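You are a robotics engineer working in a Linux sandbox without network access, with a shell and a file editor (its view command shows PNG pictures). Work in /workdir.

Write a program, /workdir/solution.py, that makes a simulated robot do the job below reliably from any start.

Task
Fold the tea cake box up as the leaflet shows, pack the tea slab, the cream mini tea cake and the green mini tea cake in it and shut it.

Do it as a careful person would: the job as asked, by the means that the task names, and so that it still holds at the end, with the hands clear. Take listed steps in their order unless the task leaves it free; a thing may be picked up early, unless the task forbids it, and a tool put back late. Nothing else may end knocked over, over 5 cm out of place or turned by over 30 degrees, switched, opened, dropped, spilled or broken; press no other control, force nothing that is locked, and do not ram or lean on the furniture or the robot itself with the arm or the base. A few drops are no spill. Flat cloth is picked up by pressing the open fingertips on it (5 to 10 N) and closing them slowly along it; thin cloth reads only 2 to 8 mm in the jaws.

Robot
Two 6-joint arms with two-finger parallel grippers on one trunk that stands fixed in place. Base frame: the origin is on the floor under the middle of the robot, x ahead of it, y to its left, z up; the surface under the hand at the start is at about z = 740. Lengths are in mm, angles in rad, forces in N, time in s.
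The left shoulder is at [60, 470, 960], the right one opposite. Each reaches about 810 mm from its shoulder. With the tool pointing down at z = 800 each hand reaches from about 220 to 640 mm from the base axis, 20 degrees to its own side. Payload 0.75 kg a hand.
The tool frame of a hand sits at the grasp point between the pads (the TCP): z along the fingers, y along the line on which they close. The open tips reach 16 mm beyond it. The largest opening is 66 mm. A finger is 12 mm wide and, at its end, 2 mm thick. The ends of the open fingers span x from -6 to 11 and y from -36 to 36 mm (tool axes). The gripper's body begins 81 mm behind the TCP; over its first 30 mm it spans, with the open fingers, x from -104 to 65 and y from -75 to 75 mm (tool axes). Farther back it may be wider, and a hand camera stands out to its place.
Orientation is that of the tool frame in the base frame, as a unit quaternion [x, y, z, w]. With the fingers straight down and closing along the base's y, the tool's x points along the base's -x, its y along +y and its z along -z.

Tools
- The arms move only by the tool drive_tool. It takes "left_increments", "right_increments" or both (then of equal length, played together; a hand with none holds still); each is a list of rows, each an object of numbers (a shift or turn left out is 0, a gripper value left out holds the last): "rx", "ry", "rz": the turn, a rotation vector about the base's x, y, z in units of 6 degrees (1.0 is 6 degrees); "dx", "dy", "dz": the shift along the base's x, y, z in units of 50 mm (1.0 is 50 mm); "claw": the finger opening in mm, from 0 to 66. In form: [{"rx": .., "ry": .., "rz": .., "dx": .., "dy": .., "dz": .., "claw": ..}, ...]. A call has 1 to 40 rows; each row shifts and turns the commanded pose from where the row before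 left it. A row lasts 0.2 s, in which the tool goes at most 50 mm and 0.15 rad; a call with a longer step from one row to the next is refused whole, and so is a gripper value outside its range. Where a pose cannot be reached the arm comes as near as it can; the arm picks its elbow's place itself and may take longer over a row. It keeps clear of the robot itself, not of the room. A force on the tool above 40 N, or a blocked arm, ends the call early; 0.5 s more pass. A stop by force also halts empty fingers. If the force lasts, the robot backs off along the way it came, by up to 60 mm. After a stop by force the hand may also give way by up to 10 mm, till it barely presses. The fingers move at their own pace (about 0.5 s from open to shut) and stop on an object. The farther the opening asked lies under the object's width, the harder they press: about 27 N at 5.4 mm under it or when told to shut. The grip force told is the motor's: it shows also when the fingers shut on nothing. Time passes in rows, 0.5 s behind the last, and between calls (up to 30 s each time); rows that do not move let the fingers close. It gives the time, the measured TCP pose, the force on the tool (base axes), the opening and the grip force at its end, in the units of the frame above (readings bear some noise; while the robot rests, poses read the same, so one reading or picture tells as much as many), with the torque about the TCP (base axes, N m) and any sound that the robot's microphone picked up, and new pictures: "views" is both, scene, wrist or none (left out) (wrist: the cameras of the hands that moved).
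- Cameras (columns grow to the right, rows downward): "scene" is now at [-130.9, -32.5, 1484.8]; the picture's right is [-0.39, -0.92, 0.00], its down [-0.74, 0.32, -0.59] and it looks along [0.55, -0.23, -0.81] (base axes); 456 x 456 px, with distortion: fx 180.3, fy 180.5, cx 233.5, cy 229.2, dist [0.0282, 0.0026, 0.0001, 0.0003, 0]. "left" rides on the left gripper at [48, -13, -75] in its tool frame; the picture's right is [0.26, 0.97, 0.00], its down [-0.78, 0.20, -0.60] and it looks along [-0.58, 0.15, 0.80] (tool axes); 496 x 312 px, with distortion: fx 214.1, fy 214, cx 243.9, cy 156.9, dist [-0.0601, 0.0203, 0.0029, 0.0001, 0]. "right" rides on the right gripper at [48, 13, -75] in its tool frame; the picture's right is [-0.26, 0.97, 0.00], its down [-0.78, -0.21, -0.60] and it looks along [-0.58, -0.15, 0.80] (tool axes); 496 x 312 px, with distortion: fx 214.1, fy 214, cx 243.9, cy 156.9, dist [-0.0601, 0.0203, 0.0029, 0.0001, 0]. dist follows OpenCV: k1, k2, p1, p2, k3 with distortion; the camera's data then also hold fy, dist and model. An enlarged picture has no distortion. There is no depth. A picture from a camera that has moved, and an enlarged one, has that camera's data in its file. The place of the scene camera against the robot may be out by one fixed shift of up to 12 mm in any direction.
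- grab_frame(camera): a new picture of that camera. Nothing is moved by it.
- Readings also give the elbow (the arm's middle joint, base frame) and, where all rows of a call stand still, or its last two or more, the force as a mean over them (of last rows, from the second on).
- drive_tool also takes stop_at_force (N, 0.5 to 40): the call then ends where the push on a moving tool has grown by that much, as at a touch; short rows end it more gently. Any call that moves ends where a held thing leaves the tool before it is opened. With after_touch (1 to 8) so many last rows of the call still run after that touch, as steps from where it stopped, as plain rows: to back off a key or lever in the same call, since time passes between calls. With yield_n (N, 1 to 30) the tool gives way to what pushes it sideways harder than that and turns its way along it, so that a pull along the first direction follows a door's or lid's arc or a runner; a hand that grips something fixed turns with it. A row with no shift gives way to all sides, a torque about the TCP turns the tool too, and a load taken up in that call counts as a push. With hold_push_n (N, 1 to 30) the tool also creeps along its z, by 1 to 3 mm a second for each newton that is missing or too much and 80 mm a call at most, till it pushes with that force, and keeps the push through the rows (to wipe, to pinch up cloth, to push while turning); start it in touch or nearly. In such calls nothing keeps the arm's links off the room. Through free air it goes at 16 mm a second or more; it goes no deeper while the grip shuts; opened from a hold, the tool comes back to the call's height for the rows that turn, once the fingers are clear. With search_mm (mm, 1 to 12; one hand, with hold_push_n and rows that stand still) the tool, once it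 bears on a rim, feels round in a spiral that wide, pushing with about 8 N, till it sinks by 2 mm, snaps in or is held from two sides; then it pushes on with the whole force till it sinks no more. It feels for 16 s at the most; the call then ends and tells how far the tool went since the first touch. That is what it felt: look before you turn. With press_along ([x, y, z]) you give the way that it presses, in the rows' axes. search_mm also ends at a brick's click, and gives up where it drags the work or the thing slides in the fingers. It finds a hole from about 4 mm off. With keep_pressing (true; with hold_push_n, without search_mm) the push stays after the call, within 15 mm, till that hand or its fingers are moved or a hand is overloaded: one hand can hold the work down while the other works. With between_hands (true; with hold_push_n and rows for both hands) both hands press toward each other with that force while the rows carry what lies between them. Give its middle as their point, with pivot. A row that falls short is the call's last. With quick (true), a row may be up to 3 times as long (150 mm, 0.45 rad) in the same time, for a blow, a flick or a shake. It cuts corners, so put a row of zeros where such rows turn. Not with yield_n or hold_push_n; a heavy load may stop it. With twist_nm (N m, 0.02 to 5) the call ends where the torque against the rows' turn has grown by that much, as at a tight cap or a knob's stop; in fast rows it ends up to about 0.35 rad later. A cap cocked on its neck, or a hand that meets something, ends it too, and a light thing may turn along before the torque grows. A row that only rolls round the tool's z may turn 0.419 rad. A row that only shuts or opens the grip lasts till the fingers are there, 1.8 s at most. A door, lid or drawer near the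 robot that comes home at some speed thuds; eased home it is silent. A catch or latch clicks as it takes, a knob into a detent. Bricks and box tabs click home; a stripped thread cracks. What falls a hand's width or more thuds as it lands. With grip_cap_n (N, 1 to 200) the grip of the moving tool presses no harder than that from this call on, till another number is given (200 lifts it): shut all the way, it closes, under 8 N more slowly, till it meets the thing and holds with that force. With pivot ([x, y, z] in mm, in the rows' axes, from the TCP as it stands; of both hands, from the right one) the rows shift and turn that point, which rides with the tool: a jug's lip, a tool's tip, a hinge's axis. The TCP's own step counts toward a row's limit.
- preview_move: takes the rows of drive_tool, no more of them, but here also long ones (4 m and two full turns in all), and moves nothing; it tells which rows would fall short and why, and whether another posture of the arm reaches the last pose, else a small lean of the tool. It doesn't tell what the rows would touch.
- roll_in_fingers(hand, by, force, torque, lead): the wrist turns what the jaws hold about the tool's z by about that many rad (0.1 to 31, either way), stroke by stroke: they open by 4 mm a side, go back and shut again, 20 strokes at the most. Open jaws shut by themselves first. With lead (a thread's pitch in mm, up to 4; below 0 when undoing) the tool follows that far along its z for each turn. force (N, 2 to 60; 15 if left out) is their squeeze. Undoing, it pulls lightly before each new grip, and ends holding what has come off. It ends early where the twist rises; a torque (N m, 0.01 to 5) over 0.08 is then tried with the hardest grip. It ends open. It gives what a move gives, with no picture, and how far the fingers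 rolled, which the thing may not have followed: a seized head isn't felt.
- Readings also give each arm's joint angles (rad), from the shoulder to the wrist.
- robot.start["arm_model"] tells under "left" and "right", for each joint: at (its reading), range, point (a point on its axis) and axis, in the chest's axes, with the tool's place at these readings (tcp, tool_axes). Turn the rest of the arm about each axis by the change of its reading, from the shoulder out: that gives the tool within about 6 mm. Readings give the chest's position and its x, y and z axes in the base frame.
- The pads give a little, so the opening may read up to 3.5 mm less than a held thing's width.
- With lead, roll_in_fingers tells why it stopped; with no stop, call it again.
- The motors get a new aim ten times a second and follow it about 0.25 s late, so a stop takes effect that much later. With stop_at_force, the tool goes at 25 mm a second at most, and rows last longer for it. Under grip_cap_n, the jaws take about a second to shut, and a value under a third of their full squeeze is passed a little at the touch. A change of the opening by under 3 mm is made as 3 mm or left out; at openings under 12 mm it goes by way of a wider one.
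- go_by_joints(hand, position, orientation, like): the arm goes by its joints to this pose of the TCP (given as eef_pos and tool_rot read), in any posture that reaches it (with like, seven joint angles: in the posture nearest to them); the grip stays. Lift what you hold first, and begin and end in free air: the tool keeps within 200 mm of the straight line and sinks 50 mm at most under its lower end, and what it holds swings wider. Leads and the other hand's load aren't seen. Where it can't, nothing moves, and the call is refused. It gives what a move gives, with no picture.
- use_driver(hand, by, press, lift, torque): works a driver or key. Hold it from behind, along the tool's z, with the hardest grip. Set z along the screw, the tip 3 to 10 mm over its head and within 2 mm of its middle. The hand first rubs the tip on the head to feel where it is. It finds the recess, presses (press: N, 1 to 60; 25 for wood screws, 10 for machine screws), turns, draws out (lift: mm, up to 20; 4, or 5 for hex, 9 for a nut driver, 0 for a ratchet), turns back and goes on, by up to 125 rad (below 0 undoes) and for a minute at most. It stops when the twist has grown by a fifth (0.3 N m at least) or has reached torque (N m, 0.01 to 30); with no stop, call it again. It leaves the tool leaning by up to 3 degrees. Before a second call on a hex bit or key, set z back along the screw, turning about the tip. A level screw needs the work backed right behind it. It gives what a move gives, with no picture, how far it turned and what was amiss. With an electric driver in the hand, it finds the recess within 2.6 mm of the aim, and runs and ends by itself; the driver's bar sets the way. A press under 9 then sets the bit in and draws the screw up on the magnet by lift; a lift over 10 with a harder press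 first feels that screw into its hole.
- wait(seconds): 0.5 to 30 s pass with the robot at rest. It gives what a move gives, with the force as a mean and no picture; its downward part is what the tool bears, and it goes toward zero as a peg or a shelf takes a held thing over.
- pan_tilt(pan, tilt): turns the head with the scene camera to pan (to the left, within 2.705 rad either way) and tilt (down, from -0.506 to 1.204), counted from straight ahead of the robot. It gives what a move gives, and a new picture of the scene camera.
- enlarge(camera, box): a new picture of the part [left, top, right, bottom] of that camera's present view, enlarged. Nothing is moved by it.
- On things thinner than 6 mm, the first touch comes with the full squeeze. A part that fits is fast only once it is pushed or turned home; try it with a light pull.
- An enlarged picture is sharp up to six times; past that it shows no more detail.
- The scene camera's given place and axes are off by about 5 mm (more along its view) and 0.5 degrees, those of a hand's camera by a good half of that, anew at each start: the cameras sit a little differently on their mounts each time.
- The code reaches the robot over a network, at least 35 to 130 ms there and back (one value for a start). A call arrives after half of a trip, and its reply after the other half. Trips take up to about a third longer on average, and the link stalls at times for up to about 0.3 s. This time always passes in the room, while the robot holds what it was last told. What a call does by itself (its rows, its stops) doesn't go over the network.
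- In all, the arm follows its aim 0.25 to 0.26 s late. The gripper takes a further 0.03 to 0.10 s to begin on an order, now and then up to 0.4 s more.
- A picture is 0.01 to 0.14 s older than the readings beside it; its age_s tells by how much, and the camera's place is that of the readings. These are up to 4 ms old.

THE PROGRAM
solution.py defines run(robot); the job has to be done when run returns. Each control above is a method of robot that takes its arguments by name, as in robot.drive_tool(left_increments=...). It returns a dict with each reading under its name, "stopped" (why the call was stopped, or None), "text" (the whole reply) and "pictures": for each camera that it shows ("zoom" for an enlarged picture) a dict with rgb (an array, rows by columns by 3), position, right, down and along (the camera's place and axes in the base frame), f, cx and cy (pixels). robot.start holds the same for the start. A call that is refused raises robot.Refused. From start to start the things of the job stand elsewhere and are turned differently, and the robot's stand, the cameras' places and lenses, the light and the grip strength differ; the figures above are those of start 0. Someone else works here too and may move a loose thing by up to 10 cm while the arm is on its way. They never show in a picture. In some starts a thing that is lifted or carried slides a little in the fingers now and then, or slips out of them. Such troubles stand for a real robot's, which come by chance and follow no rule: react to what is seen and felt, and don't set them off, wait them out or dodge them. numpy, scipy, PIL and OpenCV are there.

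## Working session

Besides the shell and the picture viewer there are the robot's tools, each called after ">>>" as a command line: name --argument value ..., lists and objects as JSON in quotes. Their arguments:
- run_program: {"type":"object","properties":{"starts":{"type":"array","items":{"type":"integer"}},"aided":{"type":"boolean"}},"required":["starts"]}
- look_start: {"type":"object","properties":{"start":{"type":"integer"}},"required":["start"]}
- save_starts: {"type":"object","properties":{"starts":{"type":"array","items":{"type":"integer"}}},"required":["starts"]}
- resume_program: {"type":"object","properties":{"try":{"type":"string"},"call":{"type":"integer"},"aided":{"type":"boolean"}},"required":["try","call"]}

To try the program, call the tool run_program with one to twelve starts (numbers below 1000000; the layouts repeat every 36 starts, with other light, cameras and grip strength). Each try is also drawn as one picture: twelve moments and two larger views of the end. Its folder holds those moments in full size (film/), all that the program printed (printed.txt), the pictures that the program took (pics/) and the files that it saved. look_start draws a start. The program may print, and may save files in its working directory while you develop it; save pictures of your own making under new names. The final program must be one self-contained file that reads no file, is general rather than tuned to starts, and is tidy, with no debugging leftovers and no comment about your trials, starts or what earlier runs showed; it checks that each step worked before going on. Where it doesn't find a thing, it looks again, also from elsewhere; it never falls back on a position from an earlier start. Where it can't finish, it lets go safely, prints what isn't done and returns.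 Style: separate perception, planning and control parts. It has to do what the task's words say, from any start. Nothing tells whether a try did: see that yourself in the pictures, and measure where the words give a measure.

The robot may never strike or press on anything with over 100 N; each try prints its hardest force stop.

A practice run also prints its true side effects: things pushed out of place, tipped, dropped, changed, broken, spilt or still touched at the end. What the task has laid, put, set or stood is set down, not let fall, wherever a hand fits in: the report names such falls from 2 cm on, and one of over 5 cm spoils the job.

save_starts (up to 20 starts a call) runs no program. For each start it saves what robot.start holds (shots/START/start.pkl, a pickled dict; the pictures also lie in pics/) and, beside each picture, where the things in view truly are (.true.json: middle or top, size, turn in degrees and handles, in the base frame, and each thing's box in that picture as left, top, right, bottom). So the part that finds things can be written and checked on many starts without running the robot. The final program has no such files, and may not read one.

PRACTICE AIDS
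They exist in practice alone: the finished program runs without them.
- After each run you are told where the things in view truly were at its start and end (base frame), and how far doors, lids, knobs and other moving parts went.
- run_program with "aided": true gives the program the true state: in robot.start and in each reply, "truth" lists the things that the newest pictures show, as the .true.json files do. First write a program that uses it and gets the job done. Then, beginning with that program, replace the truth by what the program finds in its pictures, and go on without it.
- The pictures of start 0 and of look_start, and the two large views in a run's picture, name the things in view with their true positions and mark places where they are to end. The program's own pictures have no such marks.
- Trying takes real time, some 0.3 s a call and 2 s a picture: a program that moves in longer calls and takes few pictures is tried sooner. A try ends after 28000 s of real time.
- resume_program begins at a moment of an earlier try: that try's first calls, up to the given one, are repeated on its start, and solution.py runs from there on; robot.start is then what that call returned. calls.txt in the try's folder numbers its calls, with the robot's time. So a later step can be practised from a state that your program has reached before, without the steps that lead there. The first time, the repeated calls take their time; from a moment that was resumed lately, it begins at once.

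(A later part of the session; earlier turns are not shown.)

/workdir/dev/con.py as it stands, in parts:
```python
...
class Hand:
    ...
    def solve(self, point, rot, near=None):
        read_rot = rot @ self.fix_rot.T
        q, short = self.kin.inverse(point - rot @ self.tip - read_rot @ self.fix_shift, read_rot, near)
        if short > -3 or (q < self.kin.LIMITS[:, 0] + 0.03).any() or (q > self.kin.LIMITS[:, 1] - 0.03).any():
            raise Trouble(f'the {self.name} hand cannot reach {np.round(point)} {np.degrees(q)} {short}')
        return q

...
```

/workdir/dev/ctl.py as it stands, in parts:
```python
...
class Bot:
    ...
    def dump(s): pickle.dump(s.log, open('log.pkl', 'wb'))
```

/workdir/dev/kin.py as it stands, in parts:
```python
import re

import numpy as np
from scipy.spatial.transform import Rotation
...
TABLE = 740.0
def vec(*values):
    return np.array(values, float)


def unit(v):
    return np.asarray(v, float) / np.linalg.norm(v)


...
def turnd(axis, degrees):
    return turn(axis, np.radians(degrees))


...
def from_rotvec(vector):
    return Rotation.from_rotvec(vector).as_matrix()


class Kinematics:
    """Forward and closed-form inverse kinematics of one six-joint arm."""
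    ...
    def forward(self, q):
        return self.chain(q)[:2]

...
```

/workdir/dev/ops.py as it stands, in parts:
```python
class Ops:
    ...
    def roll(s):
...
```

View /tmp/a.png

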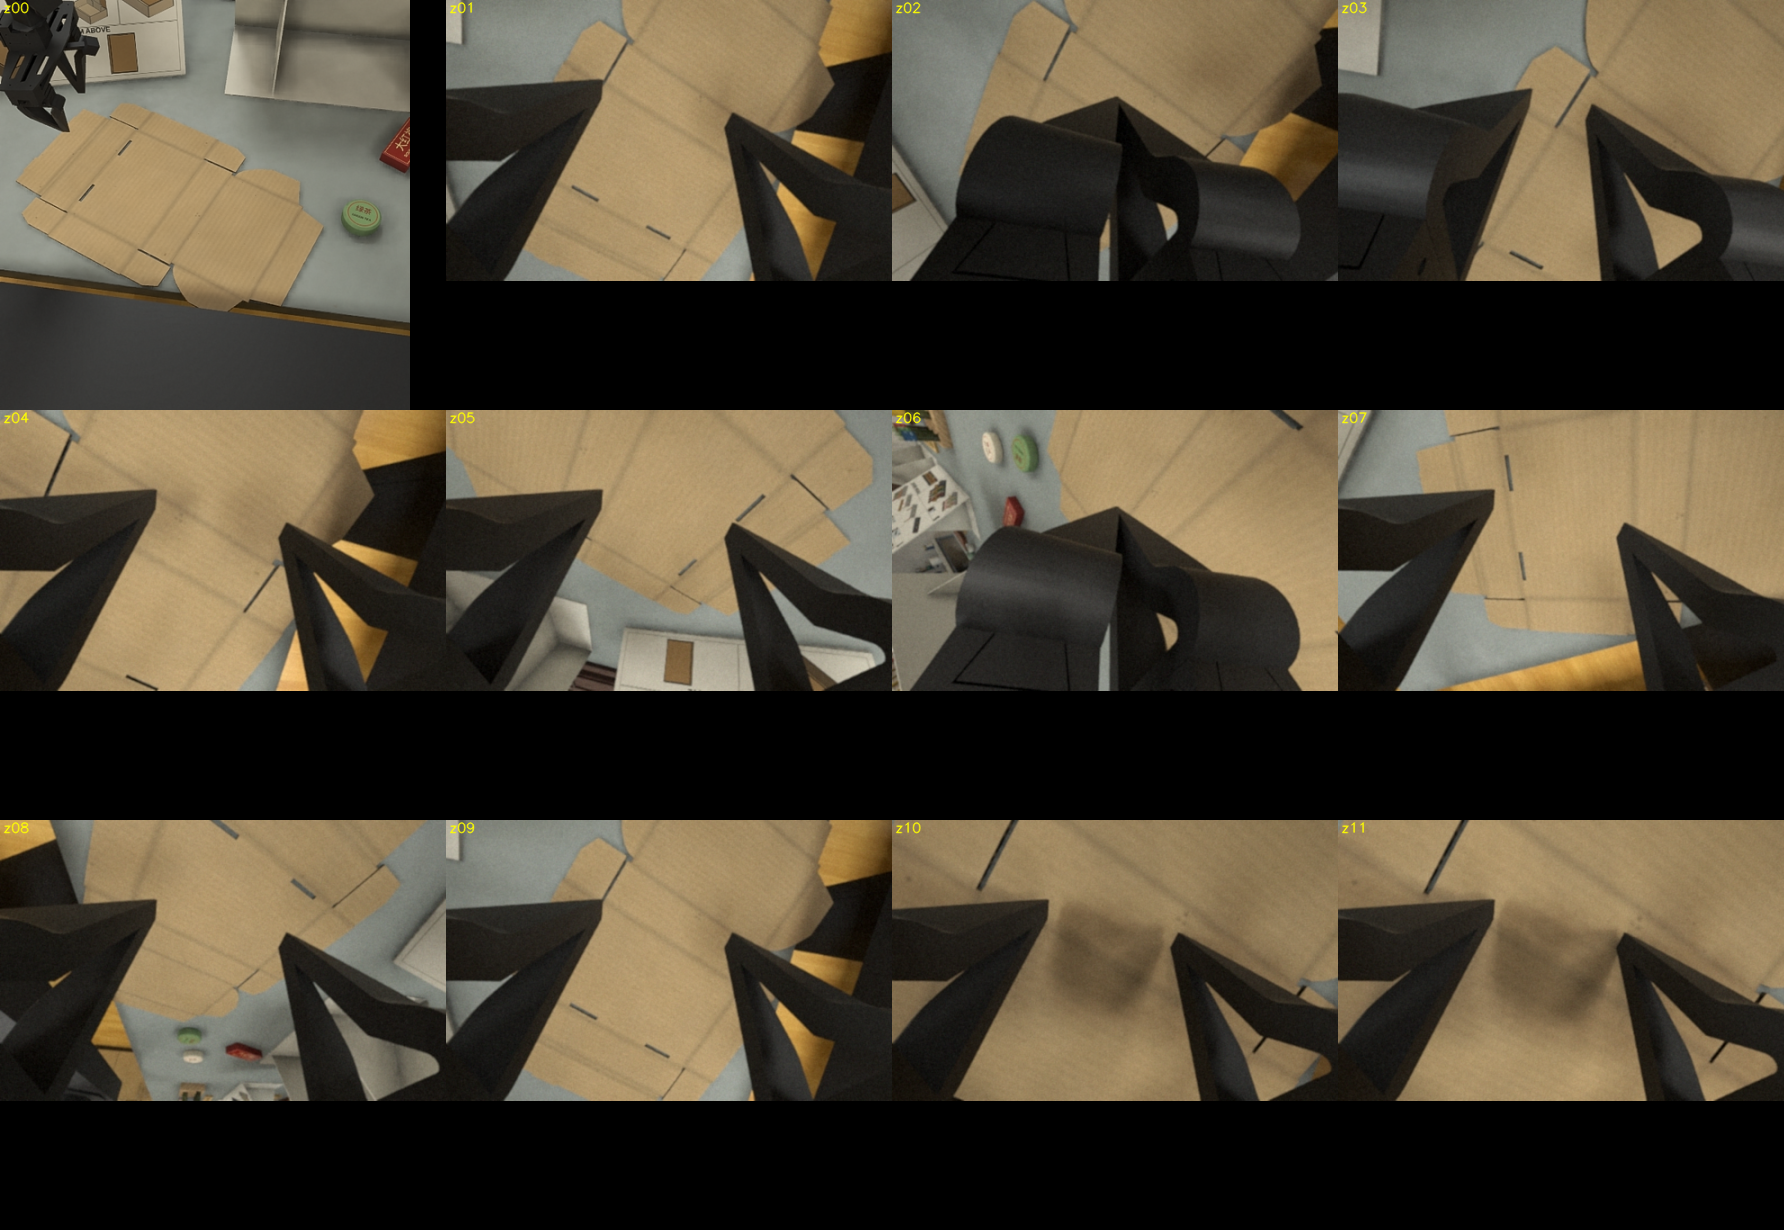

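```bash
cd /workdir && cat > dev/box.py <<'EOF'

CARD = 2.8
ENDS = {'near': -1, 'far': 1}


def both_halves(half):
    return half + [(-x, y) for x, y in half[::-1]]


def blank_panels():
    """The flat blank: each panel's parent, a point on its crease, the way it extends, and its outline.
    The origin is the middle of the floor; the front wall lies toward +y and the lid toward -y."""
    panels = {
        'floor': (None, (0, 0), (0, 1), both_halves([(96.5, -66.5), (96.5, 66.5)])),
        'front': ('floor', (0, 66.5), (0, 1), both_halves([(97.7, 66.5), (97.7, 117.5)])),
        'top': ('front', (0, 117.5), (0, 1), both_halves([(94.3, 117.5), (94.3, 123.5)])),
        'inner': ('top', (0, 123.5), (0, 1),
                  both_halves([(94.3, 123.5), (91.3, 172), (71, 172), (69.5, 175), (37.5, 175), (36, 172)])),
        'back': ('floor', (0, -66.5), (0, -1), both_halves([(97.2, -117), (97.2, -66.5)])),
        'lid': ('back', (0, -117), (0, -1), both_halves([(92.7, -240), (92.7, -117)])),
        'flap': ('lid', (0, -240), (0, -1), both_halves([(75.5, -281), (87.5, -240)]))}
    for end, sign in ENDS.items():
        for name, parent, (x, y), (u, v), outline in (
                ('side', 'floor', (96.5, 0), (1, 0), [(96.5, -64), (147, -64), (147, 64), (96.5, 64)]),
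                ('front ear', end + ' side', (0, 63), (0, 1),
                 [(100.5, 63), (145.3, 63), (145.3, 104.5), (135.5, 124), (100.5, 124)]),
                ('back ear', end + ' side', (0, -63), (0, -1),
                 [(100.5, -120.5), (135.5, -120.5), (145.3, -101), (145.3, -63), (100.5, -63)]),
                ('wing', 'lid', (92.7, 0), (1, 0),
                 [(92.7, -233), (134.5, -216.5), (134.5, -169), (126, -153.5), (117, -140.5), (109.5, -131.5),
                  (100.3, -125.5), (92.7, -123.5)])):
            panels[f'{end} {name}'] = (parent, (sign * x, y), (sign * u, v), [(sign * a, b) for a, b in outline][::sign])
    return panels


class Box:
    """The tea cake box: where it stands on the table and how far each crease is folded, in degrees."""

    PANELS = blank_panels()
    SLOTS = [[(x, 58.2), (x, 63), (x + 37, 63), (x + 37, 58.2)] for x in (-72, 35)]

    def __init__(self, x, y, yaw, folds=()):
        self.centre, self.yaw, self.rot = vec(x, y, TABLE), yaw, turnd(Z, yaw)
        self.folds = dict(folds)

    def pose(self):
        return vec(*self.centre[:2], self.yaw)

    def at(self, *point):
        return self.centre + self.rot @ vec(*point)

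    def local(self, point):
        return (point - self.centre) @ self.rot

    def frames(self):
        """For each panel, the turn and shift that take it from the flat blank to its place."""
        frames = {None: (self.rot, self.centre)}
        for name, (parent, crease, way, _) in self.PANELS.items():
            rot, shift = frames[parent]
            if self.folds.get(name):
                fold, pivot = turnd(vec(way[1], -way[0], 0), self.folds[name]), vec(*crease, CARD / 2)
                rot, shift = rot @ fold, shift + rot @ (pivot - fold @ pivot)
            frames[name] = rot, shift
        return frames

    def faces(self):
        """The corners of both faces of every panel."""
        frames = self.frames()
        return [np.c_[panel[3], [z] * len(panel[3])] @ frames[name][0].T + frames[name][1]
                for name, panel in self.PANELS.items() for z in (0, CARD)]
EOF
cat > dev/per.py <<'EOF'

class Camera:
    """A picture with the place of the camera that took it."""

    def __init__(self, picture):
        self.rgb = np.asarray(picture['rgb'], np.float32)
        self.size = vec(*self.rgb.shape[1::-1])
        self.position = vec(*picture['position'])
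        self.axes = Rotation.from_matrix(np.array([picture[key] for key in ('right', 'down', 'along')]).T).as_matrix()
        self.focal = vec(picture['f'], picture.get('fy') or picture['f'])
        self.middle = vec(picture['cx'], picture['cy'])
        self.dist = np.zeros(5) if picture.get('dist') is None else vec(*picture['dist'])

    def moved(self, shift, spin, pivot):
        other, rot = copy.copy(self), from_rotvec(spin)
        other.position, other.axes = pivot + shift + rot @ (self.position - pivot), rot @ self.axes
        return other

    def project(self, points):
        local = (np.asarray(points, float) - self.position) @ self.axes
        x, y = np.moveaxis(local[..., :2] / np.maximum(local[..., 2:], 5), -1, 0)
        k1, k2, p1, p2, k3 = self.dist
        r2 = np.minimum(x * x + y * y, 3)
        scale = 1 + r2 * (k1 + r2 * (k2 + r2 * k3))
        bent = np.stack([x * scale + 2 * p1 * x * y + p2 * (r2 + 2 * x * x), y * scale + 2 * p2 * x * y + p1 * (r2 + 2 * y * y)], -1)
        return np.clip(bent * self.focal + self.middle, -1e4, 1e4)

    def rays(self, pixels):
        pixels = (np.asarray(pixels, float) - self.middle) / self.focal
        flat = cv2.undistortPoints(pixels.reshape(-1, 1, 2), np.eye(3), self.dist).reshape(pixels.shape)
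        return np.concatenate([flat, np.ones_like(flat[..., :1])], -1) @ self.axes.T

    def on_level(self, pixels, z):
        rays = self.rays(pixels)
        return self.position + rays * (z - self.position[2]) / np.minimum(rays[..., 2:], -1e-3)

    def sees(self, pixels, margin=3):
        return ((pixels > margin) & (pixels < self.size - 1 - margin)).all(-1)


def sample(image, pixels):
    return map_coordinates(image, [pixels[..., 1], pixels[..., 0]], order=1, mode='nearest')


def dotted(outline, spacing):
    """Points along a counter-clockwise outline, with the direction of the outline at each."""
    points, ways = [], []
    for a, b in zip(np.array(outline, float), np.roll(outline, -1, 0)):
        count = int(np.linalg.norm(b - a) / spacing + 0.3)
        points += [a + (b - a) * (k + 0.5) / count for k in range(count)]
        ways += [unit(b - a)] * count
    return np.array(points), np.array(ways)


def fit_edges(field, hidden, model, spread, reaches, start=None, least=0.2):
    """Fit a model's outline to the places where `field` drops.

    `model(values)` gives a function from values to the pixels of the outline's points, and their outward normals.
    Returns the values, and for each point that could be seen whether an edge lies on it.
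    """
    values = np.zeros(len(spread)) if start is None else np.array(start, float)
    for reach in reaches:
        locate, normals = model(values)
        pixels = locate(values)
        steps = np.arange(-reach - 1, reach + 1.1, 0.5)
        probes = pixels[:, None] + steps[:, None] * normals[:, None]
        levels = sample(field, probes)
        drops = (levels[:, :-4] - levels[:, 4:]) * (sample(hidden, probes[:, 2:-2]) < 0.5)
        best = (np.minimum(drops, 0.6) * (1 - 0.4 * abs(steps[2:-2]) / reach) + 0.3 * drops).argmax(1)
        near = np.clip(best[:, None] + np.arange(-2, 3), 0, drops.shape[1] - 1)
        weights = np.maximum(np.take_along_axis(drops, near, 1), 1e-6) ** 4
        found = drops[np.arange(len(best)), best] > least
        offsets = (steps[2:-2][near] * weights).sum(1) / weights.sum(1)
        slopes = np.array([((locate(values + nudge) - pixels) * normals).sum(1) * 50 for nudge in np.diag(spread) / 50]).T
        change = np.zeros(len(spread))
        for _ in range(5):
            misses = offsets - slopes @ change
            weight = found / (1 + (misses / max(reach / 4, 0.6)) ** 2) / max(reach / 2, 1.5) ** 2
            change = np.linalg.solve(slopes.T @ (slopes * weight[:, None]) + np.eye(len(spread)),
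                                     slopes.T @ (offsets * weight) - values / spread)
        values = values + change * spread
    return values, (found & (abs(misses) < 1.2))[sample(hidden, pixels) < 0.5]


class Outline:
    """The points of the box's edges that stand against the background, as a camera sees them."""

    EDGES = {name: dotted(panel[3], 4) for name, panel in Box.PANELS.items()}
    SLOT_EDGES = [dotted(slot, 4) for slot in Box.SLOTS]

    def __init__(self, camera, box):
        names, points, ways = [], [], []
        for name, (dots, along) in [*self.EDGES.items(), *(('floor', slot) for slot in self.SLOT_EDGES)]:
            names += [name] * len(dots)
            points.append(np.c_[dots, np.zeros(len(dots))])
            ways.append(np.c_[along, np.zeros(len(dots))])
        self.names, self.points, ways = np.array(names), np.vstack(points), np.vstack(ways)
        ups = self.placed(box, self.points + Z) - self.placed(box, self.points)
        facing = np.sign(((camera.position - self.placed(box, self.points)) * ups).sum(1))
        self.points[:, 2] = CARD * (facing > 0)
        pixels = camera.project(self.placed(box, self.points))
        along = camera.project(self.placed(box, self.points + ways)) - pixels
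        normals = along[:, ::-1] * (-1, 1) * facing[:, None] / (np.linalg.norm(along, axis=1, keepdims=True) + 1e-9)
        cover = np.zeros((camera.rgb.shape[0] * 2, camera.rgb.shape[1] * 2), np.uint8)
        frames = box.frames()
        for name, (dots, _) in self.EDGES.items():
            rot, shift = frames[name]
            corners = np.array(Box.PANELS[name][3], float)
            ring = np.concatenate([np.linspace(a, b, 6) for a, b in zip(corners, np.roll(corners, -1, 0))])
            height = CARD * ((camera.position - shift) @ rot[:, 2] > 0)
            rings = [ring] + (Box.SLOTS if name == 'floor' else [])
            cv2.fillPoly(cover, [np.int32((camera.project(np.c_[ring, [height] * len(ring)] @ rot.T + shift) * 2 + 0.5) * 16)
                                 for ring in rings], 1, shift=4)
        keep = camera.sees(pixels) & (np.linalg.norm(along, axis=1) > 0.2)
        for step in (1.2, 2):
            keep &= sample(cover, (pixels + step * normals) * 2 + 0.5) == 0
        keep &= sample(cover, (pixels - 2 * normals) * 2 + 0.5) == 1
        self.names, self.points, self.normals = self.names[keep], self.points[keep], normals[keep]

    def placed(self, box, points):
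        placed = np.empty_like(points)
        for name, (rot, shift) in box.frames().items():
            mine = self.names == name
            placed[mine] = points[mine] @ rot.T + shift
        return placed

    def pixels(self, camera, box):
        return camera.project(self.placed(box, self.points))
EOF
sed -i 's/^import re$/import copy\nimport re/; s/^import numpy as np$/import cv2\nimport numpy as np\nfrom scipy.ndimage import map_coordinates/' dev/kin.py
cat > dev/lib.py <<'EOF'
import sys, json, pickle, glob, time
for n in ('kin','body','box','per','con'): exec(open(f'/workdir/dev/{n}.py').read())
np.set_printoptions(precision=1, suppress=True, linewidth=170)
def load(f):
    d=json.load(open(f+'.json')); d['rgb']=cv2.cvtColor(cv2.imread(f+'.png'),cv2.COLOR_BGR2RGB); return d
OFF={'':(0,0),' lid':(0,-178.5),' back wall':(0,-91.75),' front wall':(0,92),' wall top':(0,120.5),' left side':(121.75,0),' right side':(-121.75,0),' lid flap':(0,-260.5),' left lid wing':(110.6,-180.7),' right lid wing':(-110.6,-180.7),' right back ear':(-122,-91),' left back ear':(122,-91),' right front ear':(-122,92.5),' left front ear':(122,92.5)}
def true_flat(truth):
    A=[];B=[]
    for t in truth:
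        k=t['name'][12:]
        if t['name'].startswith('tea cake box') and k in OFF: A.append(OFF[k]);B.append(t['centre'][:2])
    A=np.array(A);B=np.array(B);a=A-A.mean(0);b=B-B.mean(0)
    yaw=np.degrees(np.arctan2((a[:,0]*b[:,1]-a[:,1]*b[:,0]).sum(),(a*b).sum())); R=turnd(Z,yaw)[:2,:2]
    c=B.mean(0)-R@A.mean(0); return Box(*c,yaw), (B-c)@R-A
EOF
cat > dev/cal1.py <<'EOF'
exec(open('/workdir/dev/lib.py').read())
def fields(cam):
    im=cv2.GaussianBlur(cam.rgb,(0,0),0.6); f=im[...,0]-im[...,2]; br=im.sum(2)
    card=np.percentile(f,75); f=f/max(card,40)
    dark=cv2.dilate(cv2.morphologyEx((br<.5*np.percentile(br,85)).astype(np.uint8),cv2.MORPH_OPEN,np.ones((9,9))),np.ones((7,7))).astype(np.float32)
    return f,dark
def wfit(cam,box,pivot,tries=10):
    f,dark=fields(cam); spread=vec(6,6,6,.05,.05,.05); rng=np.random.default_rng(0); best=None
    mv=lambda v:cam.moved(v[:3],v[3:],pivot)
    def model(v):
        o=Outline(mv(v),box); P=o.placed(box,o.points); return (lambda w:mv(w).project(P)),o.normals
    for t in range(tries):
        v,hit=fit_edges(f,dark,model,spread,(20,14,8,5,3,2,2),start=rng.normal(size=6)*spread*.6*(t>0))
        if best is None or hit.sum()>best[1].sum(): best=v,hit
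        if hit.mean()>.8 and t>0: break
    return best+(model,)
if __name__=='__main__':
  out=[]
  for st in sys.argv[1:]:
    d=f'/workdir/runs/046_start{st}/'; log=pickle.load(open(d+'cal.pkl','rb')); box,res=true_flat(log[0]['truth']); print(st,box.pose(),abs(res).max())
    for e in log[1:]:
        if e['tag'] in ('low','press'): continue
        b=true_flat(e['truth'])[0] if e['h']=='right' and e['truth'] and sum(t['name'].startswith('tea cake box') for t in e['truth'])>5 else box
        cam=Camera(load(d+f"z{e['n']:02d}")); p,R=Kinematics(1 if e['h']=='left' else -1).forward(e['q']); tip=p+R@vec(2.5,0,16)
        v,hit,model=wfit(cam,b,tip)
        print(e['h'][0],e['tag'],hit.sum(),round(hit.mean(),2),'dp',v[:3],'dr',np.degrees(v[3:]),'| tool dp',R.T@v[:3],'dr',R.T@np.degrees(v[3:]),'q',np.degrees(e['q']).round())
        out.append(dict(st=st,v=v,hit=hit,box=b.pose(),**{k:e[k] for k in ('h','tag','q','n','drag')}))
        im=cv2.cvtColor(cam.rgb.astype(np.uint8),cv2.COLOR_RGB2BGR)
        for u in model(v)[0](v): cv2.circle(im,tuple(np.round(u).astype(int)),1,(255,0,0),-1)
        cv2.imwrite(f"/tmp/f{st}_{e['n']:02d}.png",im)
  pickle.dump(out,open('/tmp/cal1.pkl','wb'))
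EOF
time python3 dev/cal1.py 2 3 4 6
```

```text
2 [490.9 215.7 -14.6] 0.8218170536386111
l a 239 0.88 dp [4.6 3.1 3.8] dr [-2.1  0.9  3.1] | tool dp [-0.9 -4.6 -4.8] dr [ 0.6  2.1 -3.1] q [ 33.  23.  98.  32.  48. 103.]
l b 132 0.86 dp [2.3 3.2 3. ] dr [-2.5  0.9  2.8] | tool dp [-2.6 -2.3 -3.5] dr [-0.3  2.5 -2.9] q [ 42.  33.  82.   9.  58. 128.]
l c 120 0.96 dp [6.5 3.4 3.3] dr [-1.9  1.2  2.8] | tool dp [-1.2 -6.6 -4.5] dr [ 0.4  1.8 -3. ] q [30. 41. 79. 35. 49. 99.]
l d 113 0.93 dp [2.9 2.6 2.4] dr [-1.5 -0.4  3.3] | tool dp [-1.4 -2.9 -3.3] dr [ 1.6  1.5 -2.8] q [ 43.  24. 108.  31.  34. 109.]
l e 251 0.94 dp [ 3.6 -3.6  3.5] dr [-2.1  1.   3.1] | tool dp [-3.6 -4.2 -2.8] dr [ 2.1  0.4 -3.2] q [ 35.  15. 110.  10.  50.  28.]
l f 134 0.97 dp [ 8.7 -0.6  5.8] dr [-1.5  0.9  3.4] | tool dp [-8.7 -4.6 -3.7] dr [ 1.5 -1.7 -3.1] q [ 29.  19. 118.  70.  41. -26.]
l g 106 0.86 dp [-2.4  5.1  0. ] dr [-2.1  1.   2.9] | tool dp [-5.  -2.4 -0.9] dr [-1.4 -0.1 -3.5] q [  42.   18.  107.  -20.   41. -164.]
l h 254 0.97 dp [-2.3 -4.9  4.2] dr [-1.8  0.8  3.1] | tool dp [-5.6 -2.3 -3.3] dr [ 0.2 -1.8 -3.2] q [ 27.  13. 110.  11.  52. -70.]
l a 240 0.91 dp [4.6 3.3 3.8] dr [-2.1  0.9  3.1] | tool dp [-1.1 -4.6 -4.9] dr [ 0.7  2.1 -3.1] q [ 32.  23.  99.  32.  47. 103.]
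r a 184 0.99 dp [-0.9 -8.4  3.2] dr [-0.4 -0.2  2.3] | tool dp [-5.8 -1.  -6.8] dr [ 1.  -0.4 -2.1] q [ 57.  55.  39.  17.  63. 142.]
r b 80 1.0 dp [-0.1 -7.2  4.3] dr [-0.9  0.6  2.3] | tool dp [-6.3 -0.1 -5.6] dr [ 1.  -0.9 -2.1] q [ 61.  60.  31.   5.  80. 150.]
r c 128 0.96 dp [-1.4 -6.6  3.7] dr [-0.5 -0.4  2.6] | tool dp [-3.9 -1.4 -6.5] dr [ 0.9 -0.5 -2.5] q [ 51.  65.  32.  21.  61. 135.]
r d 112 0.96 dp [ 0.3 -7.6  3.1] dr [-0.9  0.1  2.4] | tool dp [-5.7  0.2 -5.9] dr [ 1.1 -0.9 -2.1] q [ 65.  60.  42.  12.  58. 150.]
r e 313 0.99 dp [ 2.  -7.9  3.9] dr [-1.   0.7  2.2] | tool dp [-2.  -7.1 -5.3] dr [ 1.   1.1 -2.1] q [60. 59. 31.  5. 81. 59.]
r f 166 0.93 dp [ 1.6 -7.7  1.8] dr [-0.8 -0.4  2.1] | tool dp [-1.5 -4.2 -6.7] dr [ 0.8  1.2 -1.8] q [58. 63. 34. 31. 47. 44.]
r g 101 1.0 dp [ 0.2 -5.1  2.3] dr [-1.5  0.9  1.4] | tool dp [ 1.   5.1 -2. ] dr [-1.  -0.9 -1.9] q [  64.   54.   44.  -19.   74. -112.]
r h 292 0.98 dp [ 3.4 -5.9  5.1] dr [-1.   1.   2.3] | tool dp [ 4.9 -3.5 -6. ] dr [-1.4  1.  -2.1] q [ 55.  56.  34.   5.  81. -35.]
r a 186 0.99 dp [-0.9 -8.2  3.1] dr [-0.4 -0.1  2.3] | tool dp [-5.8 -1.  -6.5] dr [ 1.  -0.4 -2.1] q [ 56.  55.  40.  17.  63. 141.]
3 [415.3 173.7 -22.3] 0.6865108388311114
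l a 164 0.83 dp [-2.   0.1 -6. ] dr [ 1.7 -2.9 -3. ] | tool dp [-2.9  2.   5.2] dr [ 1.1 -1.7  4. ] q [ 38.  26.  92.  30.  48. 110.]
l b 132 0.86 dp [ 0.2 -0.1 -3.9] dr [ 1.3 -2.6 -3.2] | tool dp [-0.6 -0.2  3.8] dr [ 2.  -1.3  3.6] q [ 46.  38.  73.   8.  62. 133.]
l c 90 0.92 dp [-3.  -0.5 -6.5] dr [ 1.8 -3.3 -3.1] | tool dp [-2.8  3.1  5.9] dr [ 1.3 -1.8  4.3] q [ 35.  44.  73.  32.  50. 106.]
l d 107 0.85 dp [-3.   0.5 -4.6] dr [ 0.9 -3.  -3.6] | tool dp [-2.3  3.   4. ] dr [ 1.2 -0.9  4.5] q [ 48.  28. 102.  29.  35. 116.]
l e 211 0.97 dp [ 3.7 -2.5 -3.1] dr [ 1.2 -2.6 -3.6] | tool dp [-3.7 -1.9  3.5] dr [-1.2 -2.   4. ] q [ 40.  18. 105.  10.  51.  35.]
l f 52 0.95 dp [-1.4 -2.9 -3.8] dr [ 2.8 -2.6 -2.8] | tool dp [1.4 0.6 4.7] dr [-2.8  0.1  3.8] q [ 35.  21. 115.  70.  38. -21.]
l g 167 0.9 dp [-1.9 -4.7 -0.9] dr [ 1.7 -1.8 -3.9] | tool dp [1.4 5.  0.2] dr [1.3 1.2 4.3] q [  46.   22.  101.  -20.   45. -161.]
l h 214 0.91 dp [ 0.4 -4.9 -2.3] dr [ 1.2 -2.3 -3.6] | tool dp [-4.4  0.4  3.1] dr [-1.7  1.3  4. ] q [ 32.  16. 106.  11.  53. -64.]
l a 162 0.84 dp [-2.1  0.2 -5.8] dr [ 1.7 -2.9 -3. ] | tool dp [-2.9  2.1  5. ] dr [ 1.2 -1.7  4. ] q [ 37.  26.  93.  30.  48. 109.]
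r a 210 0.95 dp [-2.4 -3.  -3.7] dr [-0.2 -1.9  3.4] | tool dp [-4.4 -2.4  1.9] dr [-0.1 -0.2 -3.9] q [ 55.  57.  35.  17.  65. 141.]
r b 116 0.92 dp [-2.2 -4.3 -2. ] dr [ 0.  -0.4  3.8] | tool dp [-4.5 -2.2  1.2] dr [ 0.3  0.  -3.8] q [ 59.  53.  44.   5.  74. 148.]
r c 130 0.88 dp [-4.  -2.3 -3. ] dr [-0.2 -2.3  3.5] | tool dp [-3.5 -4.   1.4] dr [-0.3 -0.2 -4.2] q [ 50.  58.  46.  23.  55. 130.]
r d 74 0.81 dp [-2.3 -1.  -3.9] dr [-1.6 -1.4  3.7] | tool dp [-2.5 -2.3  3.2] dr [ 0.3 -1.6 -4. ] q [ 63.  60.  39.  13.  59. 148.]
r e 181 0.95 dp [ 1.8 -4.8 -3.7] dr [-0.3 -0.8  3.9] | tool dp [-1.8 -5.4  2.8] dr [ 0.3 -0.1 -4. ] q [59. 62. 25.  5. 85. 59.]
r f 97 0.87 dp [ 0.8 -2.9 -4.7] dr [-0.4 -2.7  2.6] | tool dp [-0.8 -5.4  1.3] dr [ 0.4 -0.1 -3.7] q [56. 51. 58. 39. 38. 32.]
r g 187 0.82 dp [-0.   0.9 -3.3] dr [-2.1  0.   3.6] | tool dp [-1.1 -0.9  3.1] dr [-0.7 -0.1 -4.1] q [  62.   55.   41.  -18.   75. -115.]
r h 201 0.9 dp [ 4.  -1.  -1.8] dr [-0.5 -0.1  4. ] | tool dp [ 1.3 -4.   1.6] dr [-0.6  0.5 -4. ] q [ 54.  50.  47.   6.  76. -37.]
r a 212 0.94 dp [-2.6 -3.  -3.7] dr [-0.2 -1.9  3.4] | tool dp [-4.4 -2.6  1.8] dr [-0.1 -0.2 -3.9] q [ 55.  58.  34.  17.  66. 141.]
4 [359.   79.1  30.3] 0.6804172621849034
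l a 186 0.92 dp [-3.4  0.7 -1.8] dr [ 1.5 -1.  -1.8] | tool dp [-1.5  3.4  1.3] dr [ 0.  -1.5  2. ] q [ 51.  30.  85.  25.  45. 126.]
l b 159 0.99 dp [-1.3  1.1  0.1] dr [ 1.5 -1.4 -1.4] | tool dp [-1.1  1.3 -0.3] dr [ 1.2 -1.5  1.6] q [ 57.  46.  58.   6.  68. 145.]
l c 103 0.95 dp [-5.   0.4 -2.4] dr [ 1.6 -1.2 -1.5] | tool dp [-1.5  5.   1.9] dr [ 0.3 -1.6  1.9] q [ 46.  48.  66.  28.  47. 120.]
l d 149 0.78 dp [-3.8  0.7 -1.3] dr [ 1.2 -1.2 -2. ] | tool dp [-1.2  3.8  0.9] dr [ 0.3 -1.2  2.4] q [ 61.  35.  89.  20.  36. 138.]
l e 237 0.98 dp [ 0.6  3.2 -0.7] dr [ 1.3 -1.1 -1.8] | tool dp [-0.6  3.3  0.1] dr [-1.3 -0.8  2. ] q [55. 23. 97.  7. 52. 50.]
l f 154 1.0 dp [-5.3 -0.8 -2.4] dr [ 1.1 -0.7 -2.4] | tool dp [5.3 1.1 2.3] dr [-1.1  1.2  2.2] q [ 51.  25. 109.  72.  28. -10.]
l g 189 0.8 dp [-0.1 -1.7  2. ] dr [ 1.4 -1.4 -1.5] | tool dp [ 1.5  1.  -1.9] dr [1.5 0.5 1.9] q [  60.   29.   89.  -21.   53. -149.]
l h 224 0.9 dp [2.7 1.7 0.1] dr [ 1.5 -0.6 -1.8] | tool dp [ 1.6  2.7 -0.4] dr [-0.2  1.5  1.9] q [ 48.  19. 101.   8.  52. -47.]
l a 185 0.89 dp [-3.4  0.7 -1.8] dr [ 1.5 -1.  -1.8] | tool dp [-1.5  3.4  1.3] dr [ 0.1 -1.5  2. ] q [ 51.  31.  85.  25.  45. 126.]
r a 231 0.85 dp [  6.8 -11.    5.2] dr [-0.6  2.3  2. ] | tool dp [-7.3  6.8 -9.7] dr [ 3.  -0.6 -0.7] q [ 55.  39.  70.  20.  50. 135.]
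r b 163 0.81 dp [  7.9 -12.4   7.7] dr [-1.1  3.   1.8] | tool dp [-10.9   8.   -9.7] dr [ 3.2 -1.1 -1.3] q [ 60.  54.  42.   5.  76. 149.]
r c 103 0.76 dp [ 6.3 -9.8  5.4] dr [-0.8  2.3  2.4] | tool dp [-5.8  6.4 -9.5] dr [ 3.2 -0.8 -0.9] q [ 50.  59.  44.  22.  56. 131.]
r d 143 0.8 dp [  6.7 -11.8   6. ] dr [-1.1  1.3  1.6] | tool dp [ -8.4   6.8 -10.2] dr [ 1.9 -1.1 -0.9] q [ 64.  44.  71.  14.  44. 146.]
r e 221 0.98 dp [ 4.8 -4.8  7.9] dr [-0.6  3.   1.4] | tool dp [-4.8 -3.4 -8.6] dr [ 0.5  3.2 -0.8] q [59. 31. 82.  6. 58. 56.]
r f 92 0.97 dp [3.3 1.  7.1] dr [3.1 1.3 1.8] | tool dp [-3.4  5.7 -4.2] dr [-3.1  2.2 -0.3] q [56. 31. 96. 63. 27.  3.]
r g 194 0.77 dp [  0.1 -16.    4. ] dr [-2.5  3.  -0.3] | tool dp [ 1.5 16.  -3.7] dr [-2.4 -3.  -0.6] q [  63.   38.   72.  -20.   62. -108.]
r h 219 0.97 dp [-3.9 -5.6  6.9] dr [-0.3  3.5  1.4] | tool dp [ 4.3  3.9 -7.8] dr [-3.7  0.3 -0.8] q [ 53.  26.  89.   7.  57. -41.]
r a 231 0.83 dp [  6.8 -11.1   5.1] dr [-0.5  2.3  2. ] | tool dp [-7.5  6.9 -9.7] dr [ 3.  -0.5 -0.7] q [ 55.  39.  69.  20.  50. 135.]
6 [416.9 108.4 -26. ] 0.6352575574665767
l a 166 0.84 dp [ 0.2 -1.7  0.8] dr [-1.6  0.2 -0.5] | tool dp [ 1.9 -0.2  0.1] dr [-0.4  1.6  0.4] q [ 44.  33.  79.  26.  50. 120.]
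l b 149 0.83 dp [-2.8 -0.9 -0.8] dr [-1.7  1.3 -1.3] | tool dp [0.7 2.8 0.9] dr [-1.5  1.7  1.1] q [ 50.  49.  52.   7.  71. 139.]
l c 101 0.93 dp [ 0.6 -1.6  1.7] dr [-1.7 -0.2 -0.7] | tool dp [ 2.2 -0.6 -0.7] dr [-0.2  1.7  0.7] q [ 40.  53.  57.  28.  54. 117.]
l d 107 0.78 dp [-0.3 -0.4  1.2] dr [-1.7  0.5 -0.3] | tool dp [ 0.8  0.3 -1. ] dr [-0.6  1.7  0.1] q [ 53.  36.  87.  22.  40. 128.]
l e 226 1.0 dp [-0.7  2.1 -2.1] dr [-1.9  1.  -0.6] | tool dp [0.7 2.4 1.7] dr [1.9 1.1 0.5] q [46. 26. 93.  8. 55. 42.]
l f 46 1.0 dp [ 5.1 -0.5  1.2] dr [-0.8 -1.   1. ] | tool dp [-5.1 -1.2 -0.4] dr [ 0.8 -1.4  0. ] q [ 42.  27. 104.  67.  35. -11.]
l g 148 0.92 dp [-1.7  0.7 -4.8] dr [-0.7  1.7 -0.8] | tool dp [-3.   1.5  3.9] dr [-1.8 -0.7  0.5] q [  52.   30.   86.  -19.   52. -158.]
l h 224 0.93 dp [ 1.4 -0.3 -1.7] dr [-1.9  0.9 -0.7] | tool dp [0.  1.4 1.8] dr [ 1.  -1.9  0.6] q [ 39.  23.  95.   9.  56. -56.]
l a 163 0.84 dp [ 0.3 -1.4  1. ] dr [-1.6  0.1 -0.5] | tool dp [ 1.7 -0.3 -0.2] dr [-0.4  1.6  0.4] q [ 43.  33.  80.  27.  50. 119.]
r a 239 0.97 dp [ 5.8 -8.1 -4.7] dr [-2.5  0.5  0.8] | tool dp [-9.4  5.8  0.3] dr [ 0.8 -2.5 -0.5] q [ 52.  54.  41.  19.  64. 136.]
r b 121 0.96 dp [ 6.6 -8.9 -1.2] dr [-3.  -0.   0.6] | tool dp [-9.   6.6 -0.4] dr [ 0.1 -3.  -0.6] q [ 56.  58.  34.   6.  79. 146.]
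r c 186 0.98 dp [ 4.9 -7.4 -4.6] dr [-2.7  0.8  0.8] | tool dp [-8.7  4.9  0.4] dr [ 1.1 -2.7 -0.3] q [ 47.  66.  30.  22.  63. 131.]
r d 88 0.87 dp [ 5.4 -8.4 -4.1] dr [-3.3 -0.2  0.9] | tool dp [-9.3  5.3  0.3] dr [ 0.1 -3.3 -0.9] q [ 60.  57.  47.  14.  57. 144.]
r e 161 0.99 dp [ 4.1 -5.8 -1.7] dr [-2.5  0.8  0.5] | tool dp [-4.1 -6.   0.6] dr [ 2.5  0.8 -0.3] q [55. 43. 62.  6. 68. 53.]
r f 123 0.99 dp [-2.8 -0.9 -0.9] dr [-1.4  1.5  2.3] | tool dp [ 2.8 -1.3  0. ] dr [ 1.4  2.7 -0.6] q [52. 41. 79. 51. 34. 15.]
r g 255 0.9 dp [  6.1 -12.8   0.1] dr [-3.   0.3 -0.6] | tool dp [ 5.8 12.8  1.8] dr [-3.1 -0.3 -0.4] q [  59.   51.   48.  -18.   71. -116.]
r h 205 0.93 dp [-0.1 -9.4 -1.2] dr [-2.8  1.5  0.7] | tool dp [ 9.5  0.  -0.5] dr [-1.5  2.8 -0.4] q [ 50.  38.  70.   7.  65. -43.]
r a 239 0.98 dp [ 5.7 -7.9 -4.7] dr [-2.5  0.4  0.8] | tool dp [-9.3  5.6  0.4] dr [ 0.8 -2.5 -0.5] q [ 52.  54.  40.  19.  64. 137.]
real	0m39.037s
user	0m38.189s
sys	0m0.510s
```

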